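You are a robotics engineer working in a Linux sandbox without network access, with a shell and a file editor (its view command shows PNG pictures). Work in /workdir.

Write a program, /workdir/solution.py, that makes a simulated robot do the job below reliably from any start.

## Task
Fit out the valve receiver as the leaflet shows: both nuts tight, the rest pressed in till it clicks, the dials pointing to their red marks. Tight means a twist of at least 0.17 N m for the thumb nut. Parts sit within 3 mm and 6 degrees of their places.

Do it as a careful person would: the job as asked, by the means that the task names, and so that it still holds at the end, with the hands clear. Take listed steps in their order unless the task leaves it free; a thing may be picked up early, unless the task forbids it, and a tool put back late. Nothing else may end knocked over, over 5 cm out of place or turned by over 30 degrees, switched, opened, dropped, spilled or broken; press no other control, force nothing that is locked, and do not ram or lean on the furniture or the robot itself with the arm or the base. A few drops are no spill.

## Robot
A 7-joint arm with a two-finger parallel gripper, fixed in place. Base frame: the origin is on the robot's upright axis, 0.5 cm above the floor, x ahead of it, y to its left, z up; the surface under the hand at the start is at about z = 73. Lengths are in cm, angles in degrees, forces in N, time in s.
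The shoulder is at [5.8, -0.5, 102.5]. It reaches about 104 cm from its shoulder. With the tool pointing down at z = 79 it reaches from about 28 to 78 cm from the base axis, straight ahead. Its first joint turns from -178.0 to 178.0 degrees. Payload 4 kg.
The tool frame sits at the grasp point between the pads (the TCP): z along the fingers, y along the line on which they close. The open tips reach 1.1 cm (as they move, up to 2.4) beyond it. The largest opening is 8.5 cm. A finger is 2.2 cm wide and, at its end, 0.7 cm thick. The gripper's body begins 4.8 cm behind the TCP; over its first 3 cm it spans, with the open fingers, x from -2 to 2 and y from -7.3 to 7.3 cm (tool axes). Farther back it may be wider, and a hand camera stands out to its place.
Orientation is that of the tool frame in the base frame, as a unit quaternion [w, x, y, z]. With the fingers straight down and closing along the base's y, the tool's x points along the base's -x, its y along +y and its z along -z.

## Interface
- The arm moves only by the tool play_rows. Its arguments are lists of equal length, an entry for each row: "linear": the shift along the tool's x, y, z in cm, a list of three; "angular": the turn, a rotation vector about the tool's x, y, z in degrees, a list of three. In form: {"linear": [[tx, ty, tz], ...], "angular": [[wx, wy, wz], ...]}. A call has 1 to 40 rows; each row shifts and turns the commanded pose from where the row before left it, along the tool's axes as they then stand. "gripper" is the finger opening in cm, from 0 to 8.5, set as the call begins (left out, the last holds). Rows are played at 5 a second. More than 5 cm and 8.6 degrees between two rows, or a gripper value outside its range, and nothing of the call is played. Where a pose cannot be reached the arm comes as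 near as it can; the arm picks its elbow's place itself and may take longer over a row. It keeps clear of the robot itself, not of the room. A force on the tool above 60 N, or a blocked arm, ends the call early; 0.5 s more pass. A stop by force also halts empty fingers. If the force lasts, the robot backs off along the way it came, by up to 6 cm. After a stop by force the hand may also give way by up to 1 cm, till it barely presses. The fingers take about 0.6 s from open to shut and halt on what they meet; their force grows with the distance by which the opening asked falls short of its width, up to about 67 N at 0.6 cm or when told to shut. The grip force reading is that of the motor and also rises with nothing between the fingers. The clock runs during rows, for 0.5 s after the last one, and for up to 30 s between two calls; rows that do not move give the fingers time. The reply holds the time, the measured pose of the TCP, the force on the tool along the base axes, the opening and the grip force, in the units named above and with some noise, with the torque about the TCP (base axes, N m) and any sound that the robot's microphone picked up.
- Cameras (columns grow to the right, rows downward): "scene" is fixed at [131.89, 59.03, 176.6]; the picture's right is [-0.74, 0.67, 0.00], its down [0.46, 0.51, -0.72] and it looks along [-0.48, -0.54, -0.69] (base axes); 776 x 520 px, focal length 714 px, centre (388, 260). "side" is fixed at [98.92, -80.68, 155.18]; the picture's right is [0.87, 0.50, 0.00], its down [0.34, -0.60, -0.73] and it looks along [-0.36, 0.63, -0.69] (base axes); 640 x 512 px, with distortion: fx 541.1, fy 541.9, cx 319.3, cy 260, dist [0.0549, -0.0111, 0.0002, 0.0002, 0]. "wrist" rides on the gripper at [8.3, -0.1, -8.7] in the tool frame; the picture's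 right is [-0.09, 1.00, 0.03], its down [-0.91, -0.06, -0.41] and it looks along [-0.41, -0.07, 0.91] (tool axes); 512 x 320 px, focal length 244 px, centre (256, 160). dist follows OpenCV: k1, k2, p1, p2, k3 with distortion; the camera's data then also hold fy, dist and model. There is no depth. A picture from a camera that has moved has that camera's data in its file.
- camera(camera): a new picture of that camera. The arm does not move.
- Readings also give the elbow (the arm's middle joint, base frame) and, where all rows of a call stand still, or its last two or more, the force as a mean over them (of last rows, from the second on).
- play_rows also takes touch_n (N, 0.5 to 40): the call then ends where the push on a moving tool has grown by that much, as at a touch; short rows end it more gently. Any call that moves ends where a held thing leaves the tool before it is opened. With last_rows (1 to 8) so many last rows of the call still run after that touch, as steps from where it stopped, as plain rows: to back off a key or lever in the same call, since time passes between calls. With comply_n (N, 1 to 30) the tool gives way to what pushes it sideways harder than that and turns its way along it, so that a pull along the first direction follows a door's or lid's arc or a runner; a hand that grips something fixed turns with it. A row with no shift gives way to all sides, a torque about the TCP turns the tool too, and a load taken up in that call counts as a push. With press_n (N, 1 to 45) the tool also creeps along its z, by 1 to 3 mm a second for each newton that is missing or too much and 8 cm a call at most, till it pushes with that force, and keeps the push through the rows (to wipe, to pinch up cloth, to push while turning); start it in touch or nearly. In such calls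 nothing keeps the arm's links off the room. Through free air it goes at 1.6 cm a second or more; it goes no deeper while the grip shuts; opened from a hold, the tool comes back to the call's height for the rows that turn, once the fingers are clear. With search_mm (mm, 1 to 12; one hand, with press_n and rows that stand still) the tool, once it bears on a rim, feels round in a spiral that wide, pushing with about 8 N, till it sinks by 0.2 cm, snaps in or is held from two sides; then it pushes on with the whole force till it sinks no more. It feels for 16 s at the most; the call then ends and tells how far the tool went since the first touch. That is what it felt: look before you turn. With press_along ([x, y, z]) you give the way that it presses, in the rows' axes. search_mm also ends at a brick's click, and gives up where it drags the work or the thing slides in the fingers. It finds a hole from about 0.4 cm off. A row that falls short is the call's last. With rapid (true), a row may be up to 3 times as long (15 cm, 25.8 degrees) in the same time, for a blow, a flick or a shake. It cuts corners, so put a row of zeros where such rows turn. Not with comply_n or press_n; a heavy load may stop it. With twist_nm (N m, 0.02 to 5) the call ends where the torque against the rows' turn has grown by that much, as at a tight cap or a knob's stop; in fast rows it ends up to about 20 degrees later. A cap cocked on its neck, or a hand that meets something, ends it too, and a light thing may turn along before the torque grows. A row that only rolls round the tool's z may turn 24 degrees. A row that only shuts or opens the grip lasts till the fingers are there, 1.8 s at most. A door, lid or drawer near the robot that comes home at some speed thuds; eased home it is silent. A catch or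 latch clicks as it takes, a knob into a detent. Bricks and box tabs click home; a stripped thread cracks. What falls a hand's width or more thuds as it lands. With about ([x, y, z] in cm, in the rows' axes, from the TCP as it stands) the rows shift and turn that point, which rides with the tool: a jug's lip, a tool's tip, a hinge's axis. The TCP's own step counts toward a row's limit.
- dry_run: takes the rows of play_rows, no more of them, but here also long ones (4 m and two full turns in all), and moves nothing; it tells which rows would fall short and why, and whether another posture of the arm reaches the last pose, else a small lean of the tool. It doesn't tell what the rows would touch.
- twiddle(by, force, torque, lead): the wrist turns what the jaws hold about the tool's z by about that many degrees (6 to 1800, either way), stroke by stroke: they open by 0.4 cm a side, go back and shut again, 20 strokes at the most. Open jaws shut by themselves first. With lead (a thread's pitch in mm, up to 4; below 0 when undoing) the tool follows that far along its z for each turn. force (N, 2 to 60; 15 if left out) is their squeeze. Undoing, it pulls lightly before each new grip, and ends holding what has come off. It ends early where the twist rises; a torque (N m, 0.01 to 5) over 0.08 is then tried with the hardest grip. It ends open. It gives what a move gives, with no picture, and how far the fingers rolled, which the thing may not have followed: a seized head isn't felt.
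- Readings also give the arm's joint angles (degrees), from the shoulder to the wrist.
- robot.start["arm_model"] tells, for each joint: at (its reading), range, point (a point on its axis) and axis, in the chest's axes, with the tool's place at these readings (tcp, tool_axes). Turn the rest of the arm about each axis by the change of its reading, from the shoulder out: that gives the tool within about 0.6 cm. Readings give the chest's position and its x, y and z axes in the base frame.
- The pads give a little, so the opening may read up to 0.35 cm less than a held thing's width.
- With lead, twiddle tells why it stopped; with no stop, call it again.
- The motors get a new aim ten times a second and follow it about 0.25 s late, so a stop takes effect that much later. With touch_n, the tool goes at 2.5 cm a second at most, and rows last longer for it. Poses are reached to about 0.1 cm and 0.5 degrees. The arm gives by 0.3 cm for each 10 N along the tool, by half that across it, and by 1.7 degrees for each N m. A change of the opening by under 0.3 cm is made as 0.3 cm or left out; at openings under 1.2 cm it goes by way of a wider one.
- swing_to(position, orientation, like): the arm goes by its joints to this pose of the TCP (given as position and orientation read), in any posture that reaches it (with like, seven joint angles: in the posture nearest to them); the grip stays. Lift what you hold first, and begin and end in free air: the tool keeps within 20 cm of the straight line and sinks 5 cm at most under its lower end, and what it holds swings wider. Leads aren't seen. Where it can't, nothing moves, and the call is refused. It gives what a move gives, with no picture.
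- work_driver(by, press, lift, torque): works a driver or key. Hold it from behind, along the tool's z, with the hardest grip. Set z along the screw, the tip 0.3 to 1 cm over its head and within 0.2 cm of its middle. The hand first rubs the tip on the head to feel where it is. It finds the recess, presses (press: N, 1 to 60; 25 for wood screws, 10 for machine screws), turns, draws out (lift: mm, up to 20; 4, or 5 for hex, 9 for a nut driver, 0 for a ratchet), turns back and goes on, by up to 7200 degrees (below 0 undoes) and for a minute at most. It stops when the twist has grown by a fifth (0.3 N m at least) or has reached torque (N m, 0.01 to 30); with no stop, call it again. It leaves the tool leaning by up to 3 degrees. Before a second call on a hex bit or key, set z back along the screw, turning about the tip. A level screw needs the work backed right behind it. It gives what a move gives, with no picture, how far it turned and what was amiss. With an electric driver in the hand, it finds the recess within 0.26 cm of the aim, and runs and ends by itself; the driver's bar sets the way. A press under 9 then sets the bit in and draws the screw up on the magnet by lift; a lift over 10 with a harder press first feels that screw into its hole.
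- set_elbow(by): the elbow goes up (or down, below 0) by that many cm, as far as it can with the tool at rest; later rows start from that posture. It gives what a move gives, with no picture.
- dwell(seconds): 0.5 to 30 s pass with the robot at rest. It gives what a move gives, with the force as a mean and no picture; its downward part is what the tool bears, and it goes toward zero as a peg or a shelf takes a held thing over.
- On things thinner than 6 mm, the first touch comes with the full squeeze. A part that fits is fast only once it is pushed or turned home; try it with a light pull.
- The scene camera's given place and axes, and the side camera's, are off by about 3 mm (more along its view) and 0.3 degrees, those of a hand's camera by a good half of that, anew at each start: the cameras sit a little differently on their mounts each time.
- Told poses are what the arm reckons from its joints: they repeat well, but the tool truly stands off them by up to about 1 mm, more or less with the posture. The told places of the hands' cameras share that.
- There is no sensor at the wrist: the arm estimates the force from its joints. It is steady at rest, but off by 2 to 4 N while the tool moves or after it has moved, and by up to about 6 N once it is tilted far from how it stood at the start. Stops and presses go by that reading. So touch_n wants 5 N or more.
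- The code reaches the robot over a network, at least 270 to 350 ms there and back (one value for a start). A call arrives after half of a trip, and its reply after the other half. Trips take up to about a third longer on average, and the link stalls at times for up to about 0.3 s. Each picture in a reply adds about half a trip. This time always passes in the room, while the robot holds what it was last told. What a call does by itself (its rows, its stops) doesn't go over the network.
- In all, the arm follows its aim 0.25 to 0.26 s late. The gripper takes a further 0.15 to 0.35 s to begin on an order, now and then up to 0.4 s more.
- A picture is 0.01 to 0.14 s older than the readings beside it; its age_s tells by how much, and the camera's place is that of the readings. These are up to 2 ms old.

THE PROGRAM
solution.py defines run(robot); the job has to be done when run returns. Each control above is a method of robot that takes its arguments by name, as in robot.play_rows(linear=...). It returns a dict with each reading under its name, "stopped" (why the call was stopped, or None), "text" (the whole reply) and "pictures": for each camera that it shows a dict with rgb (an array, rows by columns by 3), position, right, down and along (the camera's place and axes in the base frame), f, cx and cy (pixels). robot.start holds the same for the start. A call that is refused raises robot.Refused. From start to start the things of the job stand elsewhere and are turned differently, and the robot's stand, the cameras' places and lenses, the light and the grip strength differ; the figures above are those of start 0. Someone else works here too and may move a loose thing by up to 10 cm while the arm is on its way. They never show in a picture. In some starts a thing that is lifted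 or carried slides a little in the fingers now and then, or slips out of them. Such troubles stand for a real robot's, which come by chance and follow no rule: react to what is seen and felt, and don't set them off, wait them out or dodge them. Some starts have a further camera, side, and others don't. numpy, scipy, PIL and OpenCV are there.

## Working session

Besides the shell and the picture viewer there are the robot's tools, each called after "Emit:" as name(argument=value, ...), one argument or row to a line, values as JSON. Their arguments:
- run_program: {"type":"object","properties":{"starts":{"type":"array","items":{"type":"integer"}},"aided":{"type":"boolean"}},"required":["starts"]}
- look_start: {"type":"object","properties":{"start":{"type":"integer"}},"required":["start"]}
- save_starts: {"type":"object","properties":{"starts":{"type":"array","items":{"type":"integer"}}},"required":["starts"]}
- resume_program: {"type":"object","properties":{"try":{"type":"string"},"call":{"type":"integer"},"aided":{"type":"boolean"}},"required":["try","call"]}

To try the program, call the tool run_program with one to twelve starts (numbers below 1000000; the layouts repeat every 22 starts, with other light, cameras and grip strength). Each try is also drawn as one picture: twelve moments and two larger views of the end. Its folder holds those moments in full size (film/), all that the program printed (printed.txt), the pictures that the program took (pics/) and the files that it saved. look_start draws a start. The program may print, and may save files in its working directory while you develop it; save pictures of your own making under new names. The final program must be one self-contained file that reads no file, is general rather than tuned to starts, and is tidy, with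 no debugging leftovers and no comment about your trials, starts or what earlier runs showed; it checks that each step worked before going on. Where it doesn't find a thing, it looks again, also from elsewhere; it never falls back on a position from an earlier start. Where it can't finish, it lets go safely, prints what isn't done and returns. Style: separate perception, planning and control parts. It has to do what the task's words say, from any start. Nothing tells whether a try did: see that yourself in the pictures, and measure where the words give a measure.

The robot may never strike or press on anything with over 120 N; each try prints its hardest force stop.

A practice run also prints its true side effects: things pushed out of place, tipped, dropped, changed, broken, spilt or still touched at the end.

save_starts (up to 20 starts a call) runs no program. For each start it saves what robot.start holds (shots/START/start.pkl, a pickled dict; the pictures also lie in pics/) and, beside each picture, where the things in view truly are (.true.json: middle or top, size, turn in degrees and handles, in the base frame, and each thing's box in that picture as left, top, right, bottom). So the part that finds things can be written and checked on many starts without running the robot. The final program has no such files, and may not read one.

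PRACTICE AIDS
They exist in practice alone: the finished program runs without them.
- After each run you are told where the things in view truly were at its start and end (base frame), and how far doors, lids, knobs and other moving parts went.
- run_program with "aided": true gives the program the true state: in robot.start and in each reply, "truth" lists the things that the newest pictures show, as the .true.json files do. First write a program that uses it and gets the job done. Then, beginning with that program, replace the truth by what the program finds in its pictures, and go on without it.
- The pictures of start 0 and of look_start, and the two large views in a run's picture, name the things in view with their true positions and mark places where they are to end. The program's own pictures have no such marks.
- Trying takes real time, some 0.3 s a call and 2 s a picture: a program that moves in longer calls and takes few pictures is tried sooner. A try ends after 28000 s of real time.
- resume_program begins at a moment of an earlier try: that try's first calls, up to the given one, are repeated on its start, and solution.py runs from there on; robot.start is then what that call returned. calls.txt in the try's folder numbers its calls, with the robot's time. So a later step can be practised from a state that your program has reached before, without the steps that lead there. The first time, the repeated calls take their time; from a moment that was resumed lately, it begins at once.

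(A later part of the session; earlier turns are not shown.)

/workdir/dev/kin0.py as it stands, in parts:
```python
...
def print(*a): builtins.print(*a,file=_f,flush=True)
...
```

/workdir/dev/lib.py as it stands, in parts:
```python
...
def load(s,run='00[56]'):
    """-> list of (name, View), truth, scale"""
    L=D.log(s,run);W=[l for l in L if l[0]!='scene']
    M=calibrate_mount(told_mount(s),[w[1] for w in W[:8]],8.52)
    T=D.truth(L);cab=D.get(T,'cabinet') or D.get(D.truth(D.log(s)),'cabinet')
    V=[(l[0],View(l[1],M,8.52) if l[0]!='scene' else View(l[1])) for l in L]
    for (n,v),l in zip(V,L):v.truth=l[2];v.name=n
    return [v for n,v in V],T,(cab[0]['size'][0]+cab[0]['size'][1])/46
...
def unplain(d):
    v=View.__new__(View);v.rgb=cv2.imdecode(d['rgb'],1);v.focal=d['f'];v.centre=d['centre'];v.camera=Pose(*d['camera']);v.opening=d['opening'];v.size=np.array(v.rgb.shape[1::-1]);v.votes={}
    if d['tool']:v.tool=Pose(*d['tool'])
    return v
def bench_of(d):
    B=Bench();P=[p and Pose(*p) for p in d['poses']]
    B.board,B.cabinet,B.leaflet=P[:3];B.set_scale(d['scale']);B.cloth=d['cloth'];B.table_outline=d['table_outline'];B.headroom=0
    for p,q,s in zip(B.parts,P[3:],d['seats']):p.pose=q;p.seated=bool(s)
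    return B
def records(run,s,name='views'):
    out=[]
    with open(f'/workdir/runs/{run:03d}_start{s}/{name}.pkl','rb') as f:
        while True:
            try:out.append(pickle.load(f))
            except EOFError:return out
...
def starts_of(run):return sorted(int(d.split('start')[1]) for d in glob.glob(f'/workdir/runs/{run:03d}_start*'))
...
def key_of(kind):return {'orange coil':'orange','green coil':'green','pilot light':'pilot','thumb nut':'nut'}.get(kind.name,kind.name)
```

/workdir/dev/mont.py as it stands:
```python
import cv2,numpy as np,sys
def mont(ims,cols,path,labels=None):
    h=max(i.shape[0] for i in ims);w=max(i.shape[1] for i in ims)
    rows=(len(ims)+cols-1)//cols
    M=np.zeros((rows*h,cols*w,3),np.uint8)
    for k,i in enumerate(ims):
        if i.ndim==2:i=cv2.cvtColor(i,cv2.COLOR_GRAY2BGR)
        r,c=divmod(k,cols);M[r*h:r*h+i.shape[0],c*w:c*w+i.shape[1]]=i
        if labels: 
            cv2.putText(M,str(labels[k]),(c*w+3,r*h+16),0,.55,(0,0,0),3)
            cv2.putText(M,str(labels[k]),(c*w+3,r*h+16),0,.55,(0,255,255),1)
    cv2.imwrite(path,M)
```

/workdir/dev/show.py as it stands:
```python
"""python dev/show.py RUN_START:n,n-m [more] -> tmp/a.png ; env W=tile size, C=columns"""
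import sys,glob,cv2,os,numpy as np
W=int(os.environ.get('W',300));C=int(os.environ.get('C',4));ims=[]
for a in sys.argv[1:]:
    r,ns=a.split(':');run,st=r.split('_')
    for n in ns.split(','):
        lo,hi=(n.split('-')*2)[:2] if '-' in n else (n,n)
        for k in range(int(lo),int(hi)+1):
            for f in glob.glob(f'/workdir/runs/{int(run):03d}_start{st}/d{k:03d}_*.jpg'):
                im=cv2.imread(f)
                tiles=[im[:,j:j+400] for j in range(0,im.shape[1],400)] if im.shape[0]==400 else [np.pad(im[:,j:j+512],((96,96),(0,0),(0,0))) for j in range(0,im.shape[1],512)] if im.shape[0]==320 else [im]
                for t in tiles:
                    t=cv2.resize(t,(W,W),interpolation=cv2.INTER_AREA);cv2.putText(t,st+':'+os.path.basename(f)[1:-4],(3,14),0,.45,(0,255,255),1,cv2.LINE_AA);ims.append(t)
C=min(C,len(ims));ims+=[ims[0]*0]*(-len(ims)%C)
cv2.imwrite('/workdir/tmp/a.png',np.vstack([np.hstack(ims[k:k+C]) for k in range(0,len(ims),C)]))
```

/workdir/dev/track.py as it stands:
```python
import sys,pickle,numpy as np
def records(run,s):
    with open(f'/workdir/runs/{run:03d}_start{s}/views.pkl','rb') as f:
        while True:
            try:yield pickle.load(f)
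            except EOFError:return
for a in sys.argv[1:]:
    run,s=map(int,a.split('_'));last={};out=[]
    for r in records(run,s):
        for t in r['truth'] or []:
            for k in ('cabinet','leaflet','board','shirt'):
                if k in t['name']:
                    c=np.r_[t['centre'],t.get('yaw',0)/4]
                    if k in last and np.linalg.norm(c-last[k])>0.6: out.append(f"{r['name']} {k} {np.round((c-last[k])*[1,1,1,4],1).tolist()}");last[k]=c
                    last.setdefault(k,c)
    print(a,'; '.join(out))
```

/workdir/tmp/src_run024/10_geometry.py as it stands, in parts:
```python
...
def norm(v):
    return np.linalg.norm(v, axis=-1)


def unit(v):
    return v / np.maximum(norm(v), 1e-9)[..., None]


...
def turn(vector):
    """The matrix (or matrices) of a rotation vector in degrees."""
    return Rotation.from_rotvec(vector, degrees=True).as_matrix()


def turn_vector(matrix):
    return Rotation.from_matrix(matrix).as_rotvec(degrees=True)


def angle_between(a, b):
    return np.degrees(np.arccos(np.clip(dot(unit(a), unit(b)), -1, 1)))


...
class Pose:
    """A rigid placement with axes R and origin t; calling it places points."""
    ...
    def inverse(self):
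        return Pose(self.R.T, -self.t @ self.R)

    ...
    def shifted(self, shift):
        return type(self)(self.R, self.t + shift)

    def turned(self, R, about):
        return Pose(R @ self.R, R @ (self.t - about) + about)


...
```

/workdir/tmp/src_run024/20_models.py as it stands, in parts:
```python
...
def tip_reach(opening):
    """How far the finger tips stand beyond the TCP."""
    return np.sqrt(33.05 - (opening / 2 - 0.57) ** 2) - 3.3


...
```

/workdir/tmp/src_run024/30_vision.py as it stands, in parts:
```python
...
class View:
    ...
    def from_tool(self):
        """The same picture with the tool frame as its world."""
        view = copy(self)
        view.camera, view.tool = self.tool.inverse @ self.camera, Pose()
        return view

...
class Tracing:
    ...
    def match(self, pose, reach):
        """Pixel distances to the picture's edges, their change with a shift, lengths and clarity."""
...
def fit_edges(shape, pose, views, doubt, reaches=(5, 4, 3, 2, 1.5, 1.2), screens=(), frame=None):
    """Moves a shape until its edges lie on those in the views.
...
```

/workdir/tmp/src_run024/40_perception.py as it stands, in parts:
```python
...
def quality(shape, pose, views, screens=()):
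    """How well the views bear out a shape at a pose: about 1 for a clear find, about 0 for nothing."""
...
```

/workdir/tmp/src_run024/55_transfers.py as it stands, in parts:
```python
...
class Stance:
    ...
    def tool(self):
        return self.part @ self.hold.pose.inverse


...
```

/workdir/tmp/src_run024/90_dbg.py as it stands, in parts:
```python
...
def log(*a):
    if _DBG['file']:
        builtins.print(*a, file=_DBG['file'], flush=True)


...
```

```bash
cd /workdir && sed -n 140,234p src/20_models.py && cat src/58_groping.py && sed -n 60,169p src/50_space.py
```

```text
def dial_solids():
    return [lathe("brown", [(2.48, 0), (2.48, 0.12), (1.35, 0.5), (1.15, 2.12)], sides=32),
            box("white", (1.15, 0.27, 0.004), (0.54, 0, 2.17)),
            box("white", (1.05, 0.27, 0.004), (1.98, 0, 0.45), turn(Y * 10))]


def transformer_solids():
    return [box("steel", (2.6, 12.38, 0.36)), box("black", (4.12, 1.74, 3.82), (0, 0, 0.36)),
            box("yellow", (2.74, 3.14, 2.05), (0, 0, 1.26))] + [disc("hole", 0.28, (0, y, 0.36)) for y in (-5, 5)]


def horn_solids():
    """The horn's mouth opens along +x; each station is (x, z, bend, radius)."""
    stations = [(0, 1.4, 0, 0.71), (0, 3, 2, 0.71), (0.18, 4.3, 20, 0.81), (0.76, 5.35, 45, 0.93),
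                (1.45, 5.83, 60, 1.09), (2.4, 6.13, 72, 1.36), (3.6, 6.24, 86, 1.89), (4.5, 6.27, 90, 2.51),
                (5.3, 6.27, 90, 3.72), (5.41, 6.27, 90, 3.87), (5.52, 6.27, 90, 3.9), (5.53, 6.27, 90, 3.8)]
    rings = [Pose(turn(Y * bend), (x, 0, z))(circle(radius, 24)) for x, z, bend, radius in stations]
    neck = Solid(rings, ["maroon"] * 8 + ["brass"] * 2 + ["maroon"])
    return [neck, lathe("brass", [(1.08, 0), (1.08, 1.4)]), box("brass", (1.14, 1.14, 1.35), (0, 0, -1.35))]


@dataclass
class Pinch:
    """A place where the pads can hold a part, and the lines along which they get a firm hold there."""
    point: np.ndarray
    axes: list = None     # None for any line across a round part
    cost: float = 0.0     # infinite where the hold is only good enough for moving the part


@dataclass(eq=False)
class Kind:
    """A sort of part. Its frame has z up when it is fitted, and its origin where it meets its seat."""
    name: str
    solids: list
    cues: list        # the materials that give it away
    period: int       # the turn about z that leaves it the same; 0 for any
    rests: list       # turns from upright into the ways it may lie
    twins: list       # turns about its body's middle that leave it looking much the same
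    pinches: list
    depth: float = 1.0    # how far it goes into or onto its seat
    play: float = 2.0     # by how much it may be turned and still go in; 0 where its turn does not matter

    @property
    def is_round(self):
        return all(pinch.axes is None for pinch in self.pinches)


def valve(colour):
    return Kind(f"{colour} valve", valve_solids(colour), [colour, "mirror"], 90, [X * 82],
                [Z * a for a in range(-36, 46, 9) if a],
                [Pinch(Z * 4.9), Pinch(Z * 1.2, None, 1.0), Pinch(Z * -0.4, None, np.inf)], play=3)


def coil(colour, radius):
    return Kind(f"{colour} coil", coil_solids(colour, radius), [colour], 180, [X * 90, Y * 80], [],
                [Pinch(Z * 2 * radius, [Y]), Pinch(np.array([radius - 1, 0, radius + 1.5]), [Y], 1.2),
                 Pinch(Z * (radius + 1), [X], 2 * radius - 3.9),
                 Pinch(Z * (radius + 1), [turn(Y * a) @ X for a in (-20, 20)], 2 * radius - 3.2)])


TRANSFORMER = Kind("transformer", transformer_solids(), ["black", "yellow"], 180, [Y * 90, X * 38], [],
                   [Pinch(Z * 3.0, [X]), Pinch(Z * 2.5, [Y], 0.2)], 1.7, 1)
NUT = Kind("thumb nut", nut_solids(), ["brass"], 0, [X * 90], [X * 180], [Pinch(Z * 1.3)], 1.3, 0)
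CONDENSER = Kind("condenser", condenser_solids(), ["blue"], 180, [X * 90, Y * 90, X * 180],
                 [Y * 90, Y * 180, Y * 270], [Pinch(Z * 1.6, [X, Y])])
DIAL = Kind("dial", dial_solids(), ["brown"], 360, [X * 123, X * 180], [Z * a for a in range(12, 360, 12)],
            [Pinch(Z * 1.75), Pinch(Z * 0.06, None, np.inf)], 1.2, 0)
PILOT = Kind("pilot light", pilot_solids(), ["amber"], 0, [X * 88], [X * 180], [Pinch(Z * 1.5)], 1.0, 0)
HORN = Kind("horn", horn_solids(), ["maroon"], 360,
            [Y * 90] + [turn_vector(turn(X * 75 * side) @ turn(Z * 15 * side)) for side in (1, -1)], [],
            [Pinch(Z * 0.9), Pinch(Z * 3.0, None, 0.5), Pinch(np.array([0.4, 0, 5.0]), [Y], np.inf),
             Pinch(np.array([5.4, 0, 6.27]), [turn(X * a) @ Y for a in range(0, 180, 15)], np.inf)], 1.4)
ORANGE_COIL, GREEN_COIL = coil("orange", 2.1), coil("green", 2.7)
VALVES = RED_VALVE, GOLD_VALVE, SILVER_VALVE = valve("red"), valve("gold"), valve("silver")

# The leaflet's steps in order; for each part its seat (x, y, z, turn) on the cabinet.
STEPS = [
    [(TRANSFORMER, (12, 0, 0, 0))],
    [(NUT, (12, 5, 0.4, 0)), (NUT, (12, -5, 0.4, 0))],
    [(CONDENSER, (-2.8, 0.6, 1.2, 0)), (CONDENSER, (2.8, 0.6, 1.2, 0))],
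    [(DIAL, (-5.2, -4.4, 0.2, 90)), (DIAL, (1.8, -4.4, 0.2, 90))],
    [(PILOT, (7.2, -4.4, 1.2, 0))],
    [(ORANGE_COIL, (-11.6, 2, 1.2, 0)), (GREEN_COIL, (-11.6, 6, 1.2, 0))],
    [(GOLD_VALVE, (0, 5, 1.2, 0)), (RED_VALVE, (-5.5, 5, 1.2, 0)), (SILVER_VALVE, (5.5, 5, 1.2, 0))],
    [(HORN, (-12, -2.8, 1.85, -90))],
]

# The holders on the board in which parts can stand: which kinds they take, and their seats.
HOLDERS = [
    *[(VALVES, (x, 7, 1.2)) for x in (-32.75, -26.05, -19.35)],
    *[((CONDENSER, ORANGE_COIL, GREEN_COIL), (x, y, 1.2))
      for x, y in ((-32.15, -6.8), (-25.75, -6.8), (-31.45, 0), (-21.95, 0))],
    ((PILOT,), (-19.45, -6.8, 1.2)),
    ((HORN,), (19.95, 7.2, 1.63)),
]


ENTERED = 0.2    # how far a part has to sink to count as in its holes


class Groping:
    """Chooses where to try next for holes that a part has missed.

    A spot is a shift along the camera's line of sight, one across it, and a turn.
    """
    SPOTS = np.moveaxis(np.mgrid[-28:29, -20:21, -14:15], 0, -1) * [0.025, 0.025, 1]

    def __init__(self, kind, sight, doubt):
        self.sight = sight
        self.spread = doubt * np.array([0.1 if sight[2] < -0.35 else 0.2, 0.05, 3.5 if kind in VALVES else 0.5 * kind.play + 0.01])
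        self.slack = np.array([0.09, 0.09, 1.5 * kind.play + 0.01])
        self.hints, self.untried = 0, 1
        self.drifts, self.heights = [], {}

    def hint(self, spot, seen, weight):
        """Notes where the camera puts a part that stands on the surface at a spot.

        The camera errs most along its line of sight, so the height that it gives tells of its error.
        """
        sight = self.sight
        error = np.clip(seen[2] * sight[2] * norm(sight[:2]) / (sight[2] ** 2 + 0.06), -0.5, 0.5)
        holes = (spot - seen) * [1, 1, 0] + X * error
        self.hints += weight * (1 + ((self.SPOTS - holes) / self.spread) ** 2 / 3).prod(-1) ** -2

    def missed(self, aimed, reached, height):
        """Notes a try: where it was aimed, and where and how low the part got when it was pressed."""
        self.drifts.append(reached - aimed)
        self.heights[tuple(aimed)] = height
        for spot in (aimed, reached):
            self.untried *= 1 - 0.6 * np.exp(-norm((self.SPOTS - spot) / self.slack) ** 4)

    def next_spot(self, surface):
        """A spot where the part turns out to have sunk below the surface, or else the likeliest one."""
        lowest = min(self.heights, key=self.heights.get)
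        if self.heights[lowest] < surface - ENTERED:
            return np.array(lowest)
        likeliest = gaussian_filter(self.hints * self.untried, self.slack / [0.05, 0.05, 2]).argmax()
        return self.SPOTS.reshape(-1, 3)[likeliest] - np.mean(self.drifts, 0) / 2

def lattice(blocks, spacing):
    """Points over the outside of a body made of boxes."""
    points = np.vstack([list(product(*(np.linspace(low, high, int(np.ceil((high - low) / spacing)) + 1)
                                       for low, high in block.T))) for block in blocks])
    return points[~((points[:, None] > blocks[:, 0] + 0.01) & (points[:, None] < blocks[:, 1] - 0.01)).all(2).any(1)]


@cache
def hand_blocks(opening):
    """One finger and the rest of the hand as boxes, with some room round all but the pad."""
    fingers = finger_blocks(opening)
    return np.vstack([fingers[:2], np.vstack([fingers[2:4], body_blocks(opening)]) + [[-0.2], [0.2]]])


@cache
def hand_points(opening):
    """Points close together on the pads, and farther apart on the rest of the hand."""
    fingers = finger_blocks(opening)
    return lattice(fingers[[0, 1, 4, 5]], 0.56), lattice(np.vstack([fingers[[2, 3, 6, 7]], body_blocks(opening)]), 1.4)


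class Relief:
    """A map of the heights of all that stands round a point."""

    def __init__(self, ground, points, centre, half, cell):
        self.corner, self.cell, self.widened = centre[:2] - half, cell, {}
        self.heights = np.float32(ground(level_grid(centre, half, cell)))
        points = points[(np.abs(points - centre)[:, :2] < half - 1).all(1)]
        np.maximum.at(self.heights, self.cells(points), np.float32(points[:, 2]))

    def cells(self, points):
        return tuple(np.clip((points[..., k] - self.corner[k]) / self.cell + 0.5, 0, len(self.heights) - 1).astype(int)
                     for k in (0, 1))

    def gaps(self, points, margin):
        """For each set of points, how far it could sink if everything were wider by the margin."""
        if margin not in self.widened:
            reach = norm(level_grid((0, 0, 0), int(margin / self.cell), 1)) * self.cell <= margin
            self.widened[margin] = cv2.dilate(self.heights, reach.astype(np.uint8))
        return (points[..., 2] - self.widened[margin][self.cells(points)]).min(-1)


class Room:
    """The free space over the bench, with one part (the one being handled) left out."""

    def __init__(self, arm, bench, but=None):
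        self.arm, self.ground, self.points = arm, bench.safe_ground, bench.obstacles(but)
        self.relief = Relief(self.ground, self.points, arm.shoulder, 110, 0.4)
        self.swing_floor = bench.table + (12 if bench.lost else 7)
        self.close_ups = {}

    def close_up(self, point):
        """A finer relief round a point."""
        key = tuple(np.round(point[:2]))
        if key not in self.close_ups:
            self.close_ups[key] = Relief(self.ground, self.points, point, 13, 0.1)
        return self.close_ups[key]

    def arm_gaps(self, joints):
        return self.relief.gaps(self.arm.spine(joints), 4.0) - 4.6

    def hand_gaps(self, tools, opening, margin, load=np.empty((0, 3))):
        pads, body = hand_points(round(opening, 1))
        return self.relief.gaps(tools(np.vstack([pads[::5], body, load])), margin)

    def swing_is_clear(self, start, end, opening, load):
        joints = np.linspace(start, end, int(np.abs(end - start) @ [3, 3, 2, 2, 1, 1, 0.5] / 4) + 2)
        tools = self.arm.chain(joints)[2]
        arm_gaps = self.arm_gaps(joints)
        return (tools(np.vstack([*hand_points(round(opening)), load]))[..., 2].min() > self.swing_floor
                and self.hand_gaps(tools, opening, 2.1, load).min() > 2.2
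                and arm_gaps.min() >= min(2.0, *arm_gaps[[0, -1]]))

    def route(self, tool, joints, goal, wrist_way, opening, load):
        """How to get to a goal: a pose to rise to, and the posture to swing to before coming down; or None."""
        way = np.abs(self.arm.postures(tool)[:, 0] - joints).sum(1).argmin()
        for rise, fall in sorted(product((0, 3, 6, 9, 13, 18, 26, 36), repeat=2), key=sum):
            above = self.arm.raised(tool, rise)
            start = joints + wrap(self.arm.postures(above) - self.arm.postures(tool))[way, 0]
            end, arrival = (self.arm.postures(self.arm.raised(goal, height))[wrist_way, 0] for height in (fall, 0))
            if np.isfinite(strain(end)) and np.abs(end - arrival).max() < 70 and self.swing_is_clear(start, end, opening, load):
                return above, end
        return None

    def swing_legs(self, start, end):
        """The postures at which to break a swing so that the tool keeps near a straight line in each leg."""
        path = self.arm.chain(np.linspace(start, end, 11))[2].t
        if norm(path - np.linspace(path[0], path[-1], 11)).max() < 14 and path[:, 2].min() > path[[0, -1], 2].min() - 3:
            return [end]
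        return self.swing_legs(start, (start + end) / 2) + self.swing_legs((start + end) / 2, end)

    def viewpoint(self, mount, point, distance, joints, others, wanted):
        """A tool pose and wrist way for seeing a point from a wanted side, but not as the other views do; or None."""
        sides = np.array([Z] + [turn(level(a) * tilt) @ Z for tilt in (15, 30, 45, 58) for a in range(0, 360, 30)])
        sides, ups, ranges = map(np.array, zip(*product(sides, map(level, range(0, 360, 30)), (1, 1.2, 1.5, 2))))
        right = unit(np.cross(ups, sides))
        R = np.stack([right, np.cross(right, sides), -sides], 2) @ mount.R.T
        tools = Poses(R, point + sides * ranges[:, None] * distance - R @ mount.t)
        postures = self.arm.postures(tools)
        costs = strain(postures) + np.abs(postures - joints).max(-1) / 120 + 2 * ranges
        costs += np.min([(8 - 6 * side[2]) * (1 - sides @ side) for side in wanted], 0)
        costs += 4 * (self.relief.gaps(point + sides[:, None] * np.arange(2.0, 25)[:, None], 0.6) < 0)
        for view in others:
            costs += 4 * np.maximum(1 - angle_between(sides, view.camera.t - point) / 50, 0)
        for way, index in zip(*np.unravel_index(np.argsort(costs, None)[:np.isfinite(costs).sum()], costs.shape)):
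            if (all(self.hand_gaps(tools[[index]], opening, 1.7)[0] > 1.5 for opening in (8.5, 1.5))
                    and self.arm_gaps(postures[way, [index]])[0] > 1):
                return tools[index], way
        return None
```

```bash
cd /workdir/dev && cat > sliprate.py <<'E'
from lib import *
import re,collections
num=lambda s:[float(x) for x in re.findall(r'-?\d+\.?\d*(?:e-?\d+)?',s)]
rows=[]
for run in map(int,sys.argv[1:]):
  for s in starts_of(run):
    L=open(f'/workdir/runs/{run:03d}_start{s}/log.txt').read().split('\n');held=False
    for i,l in enumerate(L):
        if l.startswith('== '): name=l[3:].split(' attempt')[0];held=False
        if l.startswith('plan'): c=num(l.split('[')[1].split(']')[0]);lean=num(l.split('lean')[1])[0];direct='direct' in l
        if l.startswith('width') and 'True' in l:
            held=True;w=num(l);t0=t;f0=g[1];row=dict(run=run,s=s,name=name.split()[-1] if 'valve' in name else name,side=abs(c[0]),depth=round((tip_reach(w[1])-c[2])*20)/20,w=w,lean=lean,slip=False,F=f0,direct=direct);rows.append(row)
        m=re.match(r'   \. \d+ ([\d.]+) .* p \[([^]]*)\].* g ([\d.]+) ([-\d.]+) ',l)
        if m:
            t=float(m[1]);g=float(m[3]),float(m[4])
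            if held and "'gripper'" in l and g[1]<5: held=False
            if held and (g[0]<.5 or g[1]<5): held=False;row['slip']=True
T=collections.defaultdict(lambda:[0,0])
for r in rows:
    wide=r['w'][1]>2 and r['name'] in('condenser','orange coil','green coil')
    k=(r['name']+('/wide' if wide else ''),r['depth'],r['side']);T[k][0]+=r['slip'];T[k][1]+=1
last=None
for k in sorted(T):
    if k[0]!=last: print('\n'+k[0],end=': ');last=k[0]
    print('d%.2f s%.2f %d/%d'%(k[1],k[2],*T[k]),end=' | ')
print()
E
python sliprate.py 18 21 24
```

```text
condenser: d1.30 s0.00 0/1 | 
condenser/wide: d-0.15 s0.00 6/14 | d0.10 s0.00 2/22 | d0.10 s0.40 0/8 | d0.10 s0.75 4/35 | d0.35 s0.00 0/19 | d0.35 s0.40 1/9 | d0.35 s0.75 2/52 | d0.60 s0.00 0/2 | d0.60 s0.40 0/1 | d0.60 s0.75 0/10 | d0.90 s0.00 0/1 | 
dial: d0.35 s0.75 0/2 | d0.60 s0.00 0/1 | d0.60 s0.40 0/5 | d0.60 s0.75 0/1 | d0.90 s0.00 1/63 | 
green coil: d0.60 s0.00 1/9 | d0.90 s0.00 0/12 | d1.30 s0.00 0/5 | 
green coil/wide: d0.10 s0.00 0/1 | d0.10 s0.75 0/1 | d0.35 s0.75 0/1 | d1.30 s0.00 0/10 | 
horn: d0.10 s0.00 0/1 | d0.10 s0.40 0/3 | d0.10 s0.75 0/4 | d0.35 s0.40 0/3 | d0.35 s0.75 0/4 | d0.60 s0.00 0/1 | d0.60 s0.40 0/10 | d0.60 s0.75 0/7 | d0.90 s0.00 0/1 | d1.30 s0.00 0/4 | 
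orange coil: d0.60 s0.00 0/1 | d0.60 s0.40 0/1 | d0.90 s0.00 0/1 | d1.30 s0.00 0/1 | 
orange coil/wide: d0.10 s0.00 0/1 | d0.10 s0.40 1/5 | d0.10 s0.75 3/8 | d0.35 s0.00 0/7 | d0.35 s0.40 0/3 | d0.35 s0.75 1/20 | d0.60 s0.40 0/2 | d0.60 s0.75 1/9 | 
pilot light: d0.10 s0.40 0/1 | d0.10 s0.75 1/7 | d0.35 s0.00 0/5 | d0.35 s0.40 0/13 | d0.35 s0.75 1/19 | d0.60 s0.00 0/1 | d0.60 s0.75 0/16 | d0.90 s0.00 0/4 | 
thumb nut: d0.10 s0.00 0/1 | d0.10 s0.40 0/1 | d0.35 s0.00 0/3 | d0.35 s0.40 0/3 | d0.35 s0.75 0/2 | d0.60 s0.00 0/26 | d0.60 s0.40 0/12 | d0.60 s0.75 0/2 | d0.90 s0.00 1/28 | 
transformer: d0.10 s0.00 0/5 | d0.35 s0.00 1/5 | d0.60 s0.00 0/4 | d0.60 s0.75 0/1 | d0.90 s0.00 0/3 | d1.30 s0.00 0/20 | 
valve: d-0.15 s0.00 0/1 | d0.10 s0.00 0/4 | d0.10 s0.40 0/5 | d0.10 s0.75 0/3 | d0.35 s0.00 1/10 | d0.35 s0.40 0/6 | d0.35 s0.75 0/8 | d0.60 s0.00 0/12 | d0.60 s0.40 0/17 | d0.60 s0.75 0/9 | d0.90 s0.00 0/31 | d1.30 s0.00 0/36 | 
```

```bash
cd /workdir && grep -n -v '^   \. ' runs/024_start85/log.txt | awk '/== green coil attempt 1/{f=1} f{print} /== green coil attempt 4/{exit}' | cut -c1-200 | head -70
```

```text
960:== green coil attempt 1 call 680 t 1549 cpu 86 wall 2094
965:board [ 0.18 -0.17  0.07] support 0.43
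966:refit 0.91 search 0.96
967:d085_inspect_greencoil q 0.96 true-est [ 0.   -0.08 -0.11] tilt 0/0 yaw 90.0/-89
968:plan direct 0.3 lean 0.0 [0.   0.   1.85] 3.2 green coil back 0.0
974:hover shift [-0.   -0.02 -0.  ]
975:d086_hover_greencoil q 0.64 true-est [ 0.01 -0.06 -0.11] tilt 0/0 yaw 90.0/-90
978:width 1.35 for 1.4 arrived True
980:hold q 0.24 [-0.03 -0.   -0.02] [ 0.34 -0.72  0.1 ] other 0.26 [-0.08  0.01 -0.03] [0.39 0.02 0.01] 
981:d087_lifted_greencoil q 0.25 true-est [-0.01  0.06 -0.13] tilt 1/1 yaw 90.0/-90
982:seating 0.3 lean 1.0
985:TROUBLE it slipped out of the fingers
986:== green coil attempt 2 call 698 t 1593 cpu 88 wall 2139
990:d088_search_greencoil not found
1011:d089_search_greencoil q 1.21 true-est [0.09 0.15 0.01] tilt 91/90 yaw -95.0/86
1017:board [0.02 0.   0.12] support 0.64
1018:refit 1.25 search 1.19
1019:d090_inspect_greencoil q 1.22 true-est [ 0.1   0.07 -0.13] tilt 91/90 yaw -95.0/85
1020:   relay 4.3 [ 64.71 -33.19  76.52] [-0.  0.  1.] True
1021:plan relay 5.3 lean 50.0 [-0.75 -0.    1.96] 6.2 green coil back 0.0
1027:hover shift [-0.04  0.05  0.01]
1028:d091_hover_greencoil q 1.14 true-est [ 0.14  0.04 -0.13] tilt 91/90 yaw -95.0/-95
1031:width 5.25 for 5.3 arrived True
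1033:hold q 1.09 [0.02 0.01 0.02] [ 0.21  2.53 -0.44] other 1.10 [-0.03  0.01  0.14] [ 0.2   2.05 -0.42] 
1034:d092_lifted_greencoil q 0.84 true-est [ 0.17  0.01 -0.18] tilt 91/93 yaw -94.0/-94
1035:laying 0.4   [ 64.71 -33.19  76.52] [-0.  0.  1.]
1043:hold q 0.70 [-0.    0.01  0.02] [-0.27  4.71 -0.83] other 0.70 [-0.    0.01 -0.01] [-0.45  5.6  -0.95] 
1044:board [ 0.06 -0.05 -0.19] support 0.50
1045:d093_seat_greencoil q 0.39 true-est [ 0.21 -0.01 -0.23] tilt 2/2 yaw 90.0/91
1047:hold q 0.66 [-0.02  0.01  0.02] [ 0.06  8.34 -1.22] other 0.68 [-0.04  0.    0.01] [-0.11  9.61 -1.26] 
1048:board [ 0.   -0.   -0.02] support 0.52
1049:d094_seat_greencoil q 0.31 true-est [ 0.26  0.05 -0.23] tilt 4/4 yaw 90.0/90
1053:moment [-0.12 -0.3   0.04] eased [-0.05 -0.11  0.  ]
1054:poke [0. 0. 0.] [0.08 0.04 0.14] [ 0.16 -0.03  0.1 ] elev 20
1055:hold q 0.68 [-0.02  0.    0.02] [-1.05  4.28 -0.99] other 0.68 [-0.05  0.    0.09] [-1.01  4.02 -0.95] 
1056:board [ 0.02 -0.02 -0.01] support 0.46
1057:d095_stuck_greencoil q 0.24 true-est [ 0.29  0.07 -0.23] tilt 9/3 yaw 90.0/92
1058:seen [-0.16 -0.03  0.15]
1062:moment [-0.28 -0.25 -0.18] eased [-0.3  -0.27  0.  ]
1063:poke [-0.31  0.01  0.  ] [-0.15  0.02  0.11] [-0.05 -0.05  0.09] elev 20
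1064:hold q 0.63 [-0.03  0.    0.02] [-0.82  3.13 -0.76] other 0.62 [-0.02  0.   -0.02] [-1.12  3.43 -0.96] 
1065:board [-0.    0.02  0.01] support 0.47
1066:d096_stuck_greencoil q 0.21 true-est [ 0.37 -0.01 -0.24] tilt 9/2 yaw 89.0/91
1067:seen [-0.27 -0.06  0.16]
1071:moment [0.2  0.2  0.11] eased [0. 0. 0.]
1072:poke [-0.28  0.02  0.  ] [-0.15  0.05  0.12] [-0.08 -0.01  0.1 ] elev 20
1073:hold q 0.64 [-0.03  0.    0.02] [-0.96  3.13 -0.87] other 0.64 [-0.02  0.   -0.02] [-0.83  3.54 -0.81] 
1074:board [0.02 0.   0.04] support 0.45
1075:d097_stuck_greencoil q 0.22 true-est [ 0.28  0.03 -0.28] tilt 9/2 yaw 90.0/92
1076:seen [-0.32 -0.01  0.15]
1080:moment [-0.27 -0.11 -0.26] eased [0. 0. 0.]
1081:poke [-0.28  0.02  0.  ] [-0.16  0.1   0.12] [-0.06  0.02  0.1 ] elev 20
1082:hold q 0.61 [-0.03  0.    0.02] [-1.3   3.33 -0.99] other 0.60 [-0.02 -0.   -0.02] [-1.49  3.38 -1.02] 
1083:board [-0.03 -0.01 -0.03] support 0.46
1084:d098_stuck_greencoil q 0.21 true-est [ 0.38 -0.01 -0.25] tilt 10/2 yaw 89.0/92
1085:seen [-0.3   0.06  0.16]
1089:moment [-0.19 -0.05 -0.04] eased [0. 0. 0.]
1090:poke [-0.28 -0.01  0.  ] [-0.21 -0.    0.13] [-0.07 -0.09  0.09] elev 20
1091:hold q 0.65 [-0.04  0.    0.01] [-0.4   3.06 -0.6 ] other 0.65 [-0.03  0.   -0.02] [-0.42  3.2  -0.58] 
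1092:board [-0.   -0.   -0.01] support 0.47
1093:d099_stuck_greencoil q 0.20 true-est [ 0.31  0.01 -0.25] tilt 9/2 yaw 89.0/91
1094:seen [-0.33 -0.08  0.16]
1098:moment [ 0.02  0.17 -0.06] eased [0. 0. 0.]
1099:poke [-0.28  0.02  0.  ] [-0.23 -0.01  0.13] [-0.15 -0.05  0.11] elev 20
1100:hold q 0.61 [-0.03 -0.    0.02] [-0.55  2.57 -0.64] other 0.61 [-0.02 -0.   -0.02] [-0.34  2.47 -0.49] 
1101:board [0.01 0.   0.  ] support 0.45
1102:d100_stuck_greencoil q 0.18 true-est [ 0.35 -0.02 -0.24] tilt 10/1 yaw 89.0/91
1103:seen [-0.33 -0.04  0.15]
1107:moment [ 0.13 -0.08  0.14] eased [0. 0. 0.]
1108:poke [-0.02  0.02  0.  ] [ 0.1  -0.02  0.1 ] [ 0.19 -0.08  0.11] elev 20
```

```bash
cd /workdir && grep -v '^   \. ' runs/024_start85/log.txt | awk '/== green coil attempt 2/{f=1} f{print} /== green coil attempt 3/{exit}' | grep -E '^(poke|seen)' | cut -c1-120 | tail -14; W=330 C=4 python dev/show.py 24_85:92-99
```

```text
poke [-0.28  0.02  0.  ] [-0.23 -0.01  0.13] [-0.15 -0.05  0.11] elev 20
seen [-0.33 -0.04  0.15]
poke [-0.02  0.02  0.  ] [ 0.1  -0.02  0.1 ] [ 0.19 -0.08  0.11] elev 20
seen [-0.05 -0.01  0.15]
poke [-0.02  0.    0.  ] [ 0.09 -0.05  0.11] [ 0.18 -0.11  0.1 ] elev 20
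seen [-0.05 -0.05  0.15]
poke [-0.52  0.01  0.  ] [-0.41  0.04  0.02] [-0.33 -0.03 -0.  ] elev 20
seen [-0.03  0.02  0.1 ]
poke [0.   0.03 0.  ] [ 0.15  0.07 -0.8 ] [ 0.15  0.07 -0.8 ] elev 20
poke [0. 0. 0.] [-0.03  0.09 -0.  ] [ 0.18  0.05 -0.66] elev 16
poke [0. 0. 0.] [0.03 0.06 0.17] [0.06 0.1  0.19] elev 33
seen [0.19 0.12 0.17]
poke [-0.28 -0.05  0.  ] [-0.25  0.01  0.05] [-0.21  0.05 -0.39] elev 33
poke [0. 0. 0.] [-0.09 -0.08 -1.2 ] [-0.09 -0.08 -1.2 ] elev 49
```

View /workdir/tmp/a.png

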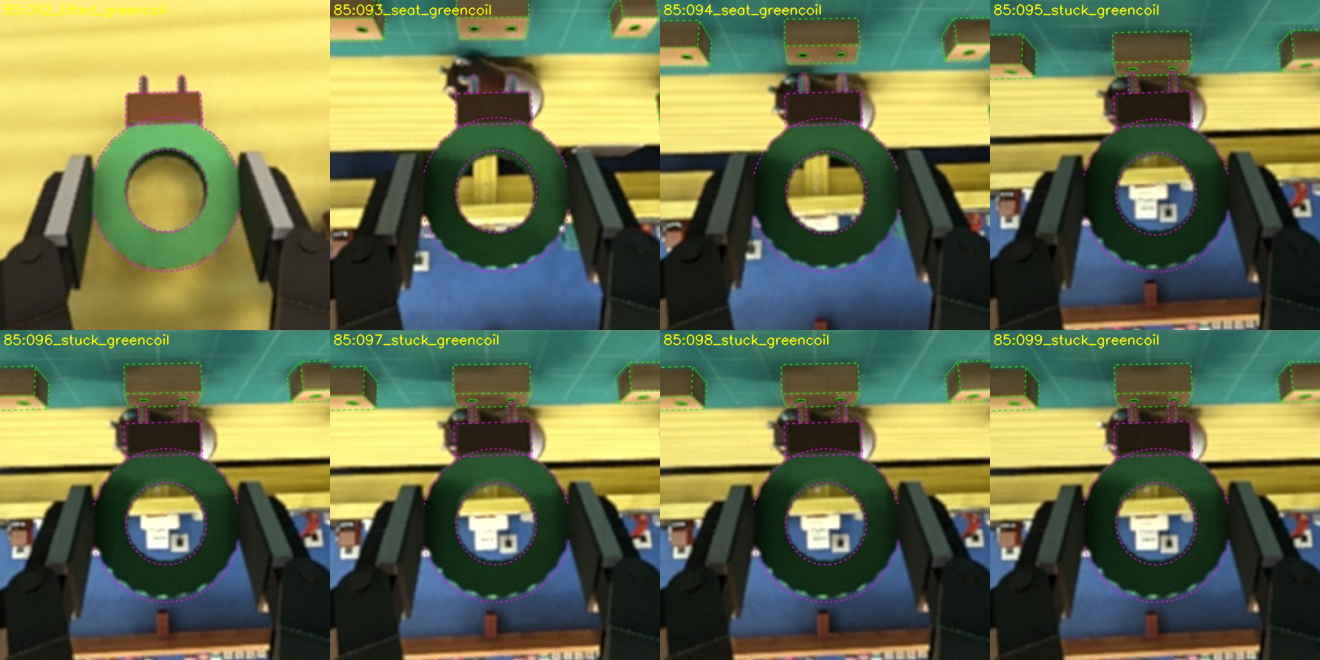

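```bash
cd /workdir/dev && cat > tiltstat.py <<'E'
from lib import *
import re,collections
num=lambda s:[float(x) for x in re.findall(r'-?\d+\.?\d*(?:e-?\d+)?',s)]
T=collections.defaultdict(list)
for run in map(int,sys.argv[1:]):
  for s in starts_of(run):
    L=open(f'/workdir/runs/{run:03d}_start{s}/log.txt').read().split('\n');seq=[]
    for l in L:
        if l.startswith('== '): name=l[3:].split(' attempt')[0]
        if l.startswith('width'): w=num(l)[0];seq=[];slid=False
        if l.startswith('hold q'): c=num(l.split('other')[0]);slid|='SLID' in l
        m=re.match(r'd\d+_seat.* tilt (\d+)/(\d+)',l)
        if m:
            seq.append((c[5],int(m[1]),int(m[2])))
            if len(seq)==2 and not slid:
                k=(name.split()[-1] if 'valve' in name else name)+('/wide' if w>3 and 'coil' in name else '')+('/base' if w<3 and 'valve' in name else '')
                T[k].append((seq[0][0],seq[1][0],seq[1][1]))
for k,v in sorted(T.items()):
    v=np.array(v);v=v[np.argsort(-abs(v[:,0]))]
    print(k,len(v),'rms corr %.1f true rms %.1f'%(np.sqrt((v[:,0]**2).mean()),np.sqrt((v[:,2]**2).mean())),' '.join('%.0f>%d'%(a,c) for a,b,c in v[:16]))
E
python tiltstat.py 18 21 24
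```

```text
condenser 73 rms corr 1.7 true rms 6.0 -4>4 4>4 -4>6 4>3 -4>5 3>3 3>3 3>3 -3>3 2>3 2>3 -2>3 2>2 2>1 -2>2 2>2
dial 68 rms corr 1.6 true rms 2.1 4>5 4>1 3>3 3>2 3>4 3>3 3>3 -3>5 3>5 3>2 -2>1 -2>3 -2>3 -2>2 -2>2 2>4
green coil 25 rms corr 1.7 true rms 2.0 5>6 4>3 -3>2 -2>3 -2>2 2>3 -1>1 1>0 1>1 -1>1 -1>1 -1>1 1>3 -1>1 0>1 0>2
green coil/wide 12 rms corr 2.0 true rms 2.0 5>4 5>4 1>1 1>3 1>1 1>0 1>1 1>0 1>0 0>2 0>0 0>1
horn 33 rms corr 1.9 true rms 2.3 -5>2 4>4 4>2 -4>4 3>4 3>2 3>1 -3>4 2>3 2>1 -2>3 2>2 1>1 1>1 1>1 1>1
orange coil 4 rms corr 2.8 true rms 1.9 5>1 -1>2 1>3 -0>1
orange coil/wide 33 rms corr 2.2 true rms 3.3 8>7 5>4 4>4 3>2 3>2 3>2 2>2 2>2 2>4 -2>3 2>2 2>2 1>1 1>3 1>1 1>2
pilot light 38 rms corr 1.4 true rms 2.1 4>2 3>2 3>1 2>3 2>1 -2>2 -2>2 2>2 2>1 2>3 2>3 -2>3 -2>2 1>2 -1>3 1>1
thumb nut 76 rms corr 2.9 true rms 2.8 12>3 -7>3 5>5 5>4 4>1 4>2 4>3 4>1 4>3 -4>0 4>5 4>4 4>4 3>3 3>3 -3>5
transformer 36 rms corr 0.9 true rms 1.6 3>2 -3>3 2>2 -2>2 -1>2 -1>1 -1>1 -1>0 1>2 -1>0 -1>1 -1>1 -1>1 -0>2 -0>3 -0>1
valve 104 rms corr 1.7 true rms 2.0 -6>2 -5>1 -5>4 -4>0 -4>4 -3>0 -3>3 -3>0 -3>3 -3>4 -3>2 -3>2 -2>1 -2>2 -2>3 -2>2
```

```bash
cd /workdir && grep -n "^def \|^class " src/30_vision.py && sed -n '/^def fit_edges/,/^def calibrate/p' src/30_vision.py | head -75
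```

```text
8:class Mount:
14:class View:
151:class Tracing:
197:class Fit:
205:def fit_edges(shape, pose, views, doubt, reaches=(5, 4, 3, 2, 1.5, 1.2), screens=(), frame=None):
236:def rough_scores(shape, rotations, middles, views):
253:def fit_roughly(shape, seeds, views, shift, angle, give_up=-1.0):
276:def pin_marks(shape, pose, view):
306:def fit_roll(shape, pose, views):
315:def calibrate_mount(told, pictures, opening):
def fit_edges(shape, pose, views, doubt, reaches=(5, 4, 3, 2, 1.5, 1.2), screens=(), frame=None):
    """Moves a shape until its edges lie on those in the views.

    doubt is how far the given pose may be off: shifts along and turns about the axes of frame
    (the shape's own if left out) and, if given, its relative size. reaches are search widths in pixels.
    """
    frame = frame or Pose(pose.R, pose(shape.middle))
    prior = np.diag(np.r_[doubt, 1e-5][:7] ** -2.0)
    moved, information, support = np.zeros(7), prior, 0.0
    for reach in reaches:
        tracings = [t for t in (Tracing(shape, pose, view, screens) for view in views) if len(t.points)]
        if not tracings:
            break
        grown = Pose(pose.R * (1 + moved[6]), pose.t)
        misses, rates, lengths, clarity = map(np.concatenate, zip(*(t.match(grown, reach) for t in tracings)))
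        points = grown(np.vstack([t.points for t in tracings]))
        slopes = np.c_[rates @ frame.R, np.radians(np.cross(points - frame.t, rates) @ frame.R),
                       dot(rates, points - pose.t)]
        step = np.zeros(7)
        for width in np.geomspace(1.5 * reach, max(0.4 * reach, 0.8), 5):
            agreement = clarity / (1 + ((misses - slopes @ step) / width) ** 2) ** 2
            weighted = slopes.T * (lengths * agreement / width ** 2)
            information = weighted @ slopes + prior
            step = np.linalg.solve(information, weighted @ misses - prior @ moved)
        moved += step
        pose = pose.turned(turn(frame.R @ step[3:6]), frame.t).shifted(frame.R @ step[:3])
        frame = frame.shifted(frame.R @ step[:3])
        support = lengths @ agreement / (lengths.sum() + 10)
    return Fit(pose, support, np.sqrt(np.diag(np.linalg.inv(information)))[:6], 1 + moved[6])


def rough_scores(shape, rotations, middles, views):
    """How well the views' colours (-1 to 1) and edges (0 to 1) suit a shape, for many placements."""
    points, labels, names = shape.patches
    colours, edges = np.zeros((2, len(middles)))
    for view in views:
        side = np.argmax(np.einsum("kij,ki->kj", rotations, view.camera.t - middles) @ DIRECTIONS.T, 1)
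        turned = (np.swapaxes(rotations, 1, 2) @ view.camera.R).astype(np.float32)
        origins = view.camera.inverse(middles - rotations @ shape.middle).astype(np.float32)
        local = np.concatenate([shape.sketches[side], points[side]], 1) @ turned + origins[:, None]
        pixels = view.centre + view.focal * local[..., :2] / np.maximum(local[..., 2:], 0.1)
        starts, ends, inner = np.split(pixels, [SKETCH, 2 * SKETCH], 1)
        colours += np.array([view.vote(name) for name in names])[(labels[side], *view.cells(inner))].mean(1)
        run = np.rint(np.arctan2(*(ends - starts).T[::-1]).T * 8 / np.pi).astype(int) % 8
        edges += view.edge_votes[(run, *view.cells(starts))].mean(1)
    return np.array([colours, edges]) / 100 / max(len(views), 1)


def fit_roughly(shape, seeds, views, shift, angle, give_up=-1.0):
    """The best score near the seed poses and its pose, by a narrowing random search."""
    random = np.random.default_rng(0)
    rotations, middles = np.array([seed.R for seed in seeds]), np.array([seed(shape.middle) for seed in seeds])
    heights = middles[:, 2]
    for spread, survivors in zip(0.72 ** np.arange(7), (12, 8, 5, 3, 2, 1, 1)):
        brood = max(150 // len(middles), 3)
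        parents = np.repeat(np.arange(len(middles)), brood)
        noise = random.normal(size=(len(parents), 6)) * spread * (np.arange(len(parents)) % brood > 0)[:, None]
        rotations = turn(noise[:, 3:] * angle) @ rotations[parents]
        middles, heights = middles[parents] + noise[:, :3] * shift, heights[parents]
        scores = [0.5, 1] @ rough_scores(shape, rotations, middles, views) - 0.03 * (middles[:, 2] - heights) ** 2
        best = scores.reshape(-1, brood).argmax(1) + np.arange(0, len(parents), brood)
        best = best[np.argsort(-scores[best])[:survivors]]
        rotations, middles, heights = rotations[best], middles[best], heights[best]
        if scores[best[0]] < give_up:
            break
    return scores[best[0]], Pose(rotations[0], middles[0]) @ Pose(t=-shape.middle)


ROLLS = np.arange(-45, 45)


def pin_marks(shape, pose, view):
    """For each of the ROLLS about its axis, by how much a valve's pins cover pixels unlike those round them."""
    def covered(clouds):
        mask = np.zeros((96, 96), np.uint8)
```

```bash
cd /workdir/dev && sed -n '/^def records/,/^def draw/p' lib.py | head -50; cat both.sh; sed -n 14,60p ../src/30_vision.py
```

```text
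def records(run,s,name='views'):
    out=[]
    with open(f'/workdir/runs/{run:03d}_start{s}/{name}.pkl','rb') as f:
        while True:
            try:out.append(pickle.load(f))
            except EOFError:return out
def rec(run,s,n):
    r=[r for r in records(run,s) if r['name'].startswith(f'd{n:03d}')][0];B=bench_of(r['state'])
    return B,(B.parts[r['part']] if r['part'] is not None else None),[unplain(v) for v in r['views']],r
def starts_of(run):return sorted(int(d.split('start')[1]) for d in glob.glob(f'/workdir/runs/{run:03d}_start*'))
def sheet(ims,C=6,path='/workdir/tmp/a.png'):
    ims=list(ims);C=min(C,len(ims));ims+=[ims[0]*0]*(-len(ims)%C)
    cv2.imwrite(path,np.vstack([np.hstack(ims[k:k+C]) for k in range(0,len(ims),C)]))
def tag(im,text):
    cv2.putText(im,text,(3,14),0,.45,(0,255,255),1,cv2.LINE_AA);return im
def key_of(kind):return {'orange coil':'orange','green coil':'green','pilot light':'pilot','thumb nut':'nut'}.get(kind.name,kind.name)
python $1 1 2 3 4 5 6 29 8 31 10 11 > /workdir/tmp/o1 2>&1 & python $1 12 22 13 14 15 16 17 18 19 20 > /workdir/tmp/o2 2>&1; wait; cat /workdir/tmp/o1 /workdir/tmp/o2
class View:
    """One picture together with the pose of its camera."""

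    def __init__(self, picture, mount=None, opening=None):
        axes = Rotation.from_matrix(np.c_[picture["right"], picture["down"], picture["along"]])
        self.camera = Pose(axes.as_matrix(), picture["position"])
        self.opening = opening
        if mount:
            self.tool = self.camera @ mount.told.inverse
            self.camera = self.tool @ mount.true
        self.rgb = np.ascontiguousarray(picture["rgb"], np.uint8)
        self.focal = picture["f"]
        self.centre = np.array([picture["cx"], picture["cy"]]) - 0.5
        self.size = np.array(self.rgb.shape[1::-1])
        self.votes = {}

    def from_tool(self):
        """The same picture with the tool frame as its world."""
        view = copy(self)
        view.camera, view.tool = self.tool.inverse @ self.camera, Pose()
        return view

    def project(self, points):
        local = self.camera.inverse(points)
        return self.centre + self.focal * local[..., :2] / np.maximum(local[..., 2:], 1.0)

    def shows(self, points, border=3):
        """Whether points lie in the picture and not behind the fingers."""
        pixels = self.project(points)
        shown = ((pixels >= border) & (pixels < self.size - 1 - border)).all(-1)
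        if self.opening is not None:
            between = np.abs(self.tool.inverse(points)[..., 1]) < self.opening / 2 - 0.1
            column, row = np.moveaxis(np.clip(pixels, 0, self.size - 1).astype(int), -1, 0)
            shown &= between | ~self.finger_mask[row, column]
        return shown

    def shadow(self, clouds):
        """The pixels covered by the convex hulls of these clouds of points."""
        mask = np.zeros(self.rgb.shape[:2], np.uint8)
        for cloud in clouds:
            if (self.camera.inverse(cloud)[:, 2] > 1).any():
                cv2.fillConvexPoly(mask, cv2.convexHull(self.project(cloud).astype(np.int32)), 1)
        return mask

    @cached_property
    def finger_mask(self):
        blocks = [] if self.opening is None else finger_blocks(self.opening)
```

```bash
cd /workdir/dev && cat > holdset.py <<'E'
"""collect (kind, scale, expected, contact, view, true tilt, true centre) for in-hand views -> tmp/holdset_RUN.pkl"""
from lib import *
import re
num=lambda s:[float(x) for x in re.findall(r'-?\d+\.?\d*(?:e-?\d+)?',s)]
TIPS=(0.01,0.5,1,1.5,3)
out=[]
for run in map(int,sys.argv[1:]):
  for s in starts_of(run):
    L=open(f'/workdir/runs/{run:03d}_start{s}/log.txt').read().split('\n');R={r['name'][:4]:r for r in records(run,s)};B=None
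    for l in L:
        if l.startswith('plan'): c=np.array(num(l.split('[')[1].split(']')[0]));slid=False;k=0;poked=False
        if l.startswith('width'): w=num(l)
        if l.startswith('poke'): poked=True
        if l.startswith('hold q'): h=num(l.split('other')[0]);slid|='SLID' in l
        if re.match(r'd\d+_seat',l) and not slid and not poked:
            r=R[l[:4]];k+=1
            if B is None:B=bench_of(r['state'])
            p=B.parts[r['part']];p.pose=Pose(*r['state']['poses'][3+r['part']]);v=unplain(r['views'][0])
            ts=[t for t in r['truth'] or [] if key_of(p.kind) in t['name']]
            if not ts:continue
            t=min(ts,key=lambda t:norm(t['centre']-p.middle))
            if norm(t['centre']-p.middle)>2.5:continue
            pose=v.tool.inverse@p.pose
            change=Pose().turned(turn(np.array(h[4:7])),c).shifted(np.array(h[1:4]));exp=change.inverse@pose
            V=[v.from_tool()];res=[]
            for tip in TIPS:
                along=unit(exp.axis*[1,0,1]+Z*1e-6);frame=Pose(np.c_[np.cross(Y,along),Y,along],c)
                fit=fit_edges(p.shape,exp,V,[.06,.05,.06,min(tip,1.5),tip,.01 if p.kind.is_round else min(tip,1.5),.015],frame=frame)
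                eye=V[0].camera.t;q=quality(p.shape,Pose(fit.pose.R,eye+(fit.pose.t-eye)/fit.growth),V)
                res.append((angle_between((v.tool@fit.pose).axis,Z),q,turn_vector((fit.pose@exp.inverse).R)[1]))
            name=p.kind.name;name=(name.split()[-1] if 'valve' in name or 'coil' in name else name)+('/wide' if w[0]>3 and 'coil' in name else '')+('/base' if w[0]<3 and 'valve' in name else '')
            out.append(dict(id=f'{run}_{s}:{int(l[1:4])}',name=name,k=k,true=t['tilt'],res=np.array(res)))
pickle.dump(out,open(f'/workdir/tmp/holdset_{sys.argv[1]}.pkl','wb'))
E
(python holdset.py 18 21 & python holdset.py 24; wait) 2>&1 | tail; cat > holdstat.py <<'E'
import pickle,numpy as np,collections
np.set_printoptions(precision=2,suppress=True,linewidth=200)
D=[d for r in (18,24) for d in pickle.load(open(f'/workdir/tmp/holdset_{r}.pkl','rb'))]
for name in sorted({d['name'] for d in D}):
    e=np.array([d['res'][:,0]-d['true'] for d in D if d['name']==name])
    print('%-12s'%name,len(e),'mean abs',np.abs(e).clip(0,6).mean(0),'>3:',(np.abs(e)>3).sum(0))
E
python holdstat.py
```

```text
coil         60 mean abs [0.48 0.46 0.54 0.72 0.96] >3: [0 0 0 1 3]
coil/wide    90 mean abs [0.65 0.68 0.86 0.95 1.12] >3: [2 2 3 4 8]
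condenser    145 mean abs [0.42 0.47 0.61 0.81 1.16] >3: [0 0 0 1 9]
dial         136 mean abs [0.33 0.43 0.7  0.9  1.09] >3: [0 0 0 2 7]
horn         66 mean abs [0.75 0.74 0.67 0.76 0.94] >3: [2 1 0 0 1]
pilot light  76 mean abs [1.07 1.06 1.01 0.95 0.97] >3: [3 2 1 0 1]
thumb nut    152 mean abs [1.37 1.37 1.5  1.58 1.64] >3: [27 30 28 26 22]
transformer  73 mean abs [0.4  0.44 0.54 0.6  0.63] >3: [0 0 0 0 0]
valve        208 mean abs [0.62 0.59 0.61 0.63 0.67] >3: [6 2 0 0 0]
```

```bash
cd /workdir; python dev/track.py 24_81 2>&1 | cut -c1-150 | tail -30; grep -n "dial error\|d0.._dial" runs/024_start82/log.txt | cut -c1-150; grep -h "dial error" runs/02[14]_start*/log.txt | awk '{printf "%s ", $3}'
```

```text
24_81 d018_done_thumbnut cabinet [-1.3, 1.5, 0.0, -12.0]
713:!dial error -0.2
714:d050_dial_dial q 0.76 true-est [-0.02 -0.13 -0.16] tilt 2/2 yaw 161.0/-108
785:!dial error -3.7
786:d058_dial_dial q 0.77 true-est [ 0.03 -0.1  -0.17] tilt 2/3 yaw 158.0/-112
-0.1 2.2 1.1 -1.3 0.7 0.1 -0.9 -0.8 -1.2 1.7 -1.5 -1.1 -0.5 0.5 2.0 -5.1 -2.2 -1.7 -1.4 -0.3 -1.0 -0.2 0.1 -1.0 -6.4 0.0 -0.0 0.7 -0.2 -0.5 1.5 -0.9 0.3 -1.4 -1.1 2.3 -0.9 -0.7 -0.2 -3.7 0.5 -0.4 1.9 -1.3 0.4 0.5 0.2 1.7 
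```

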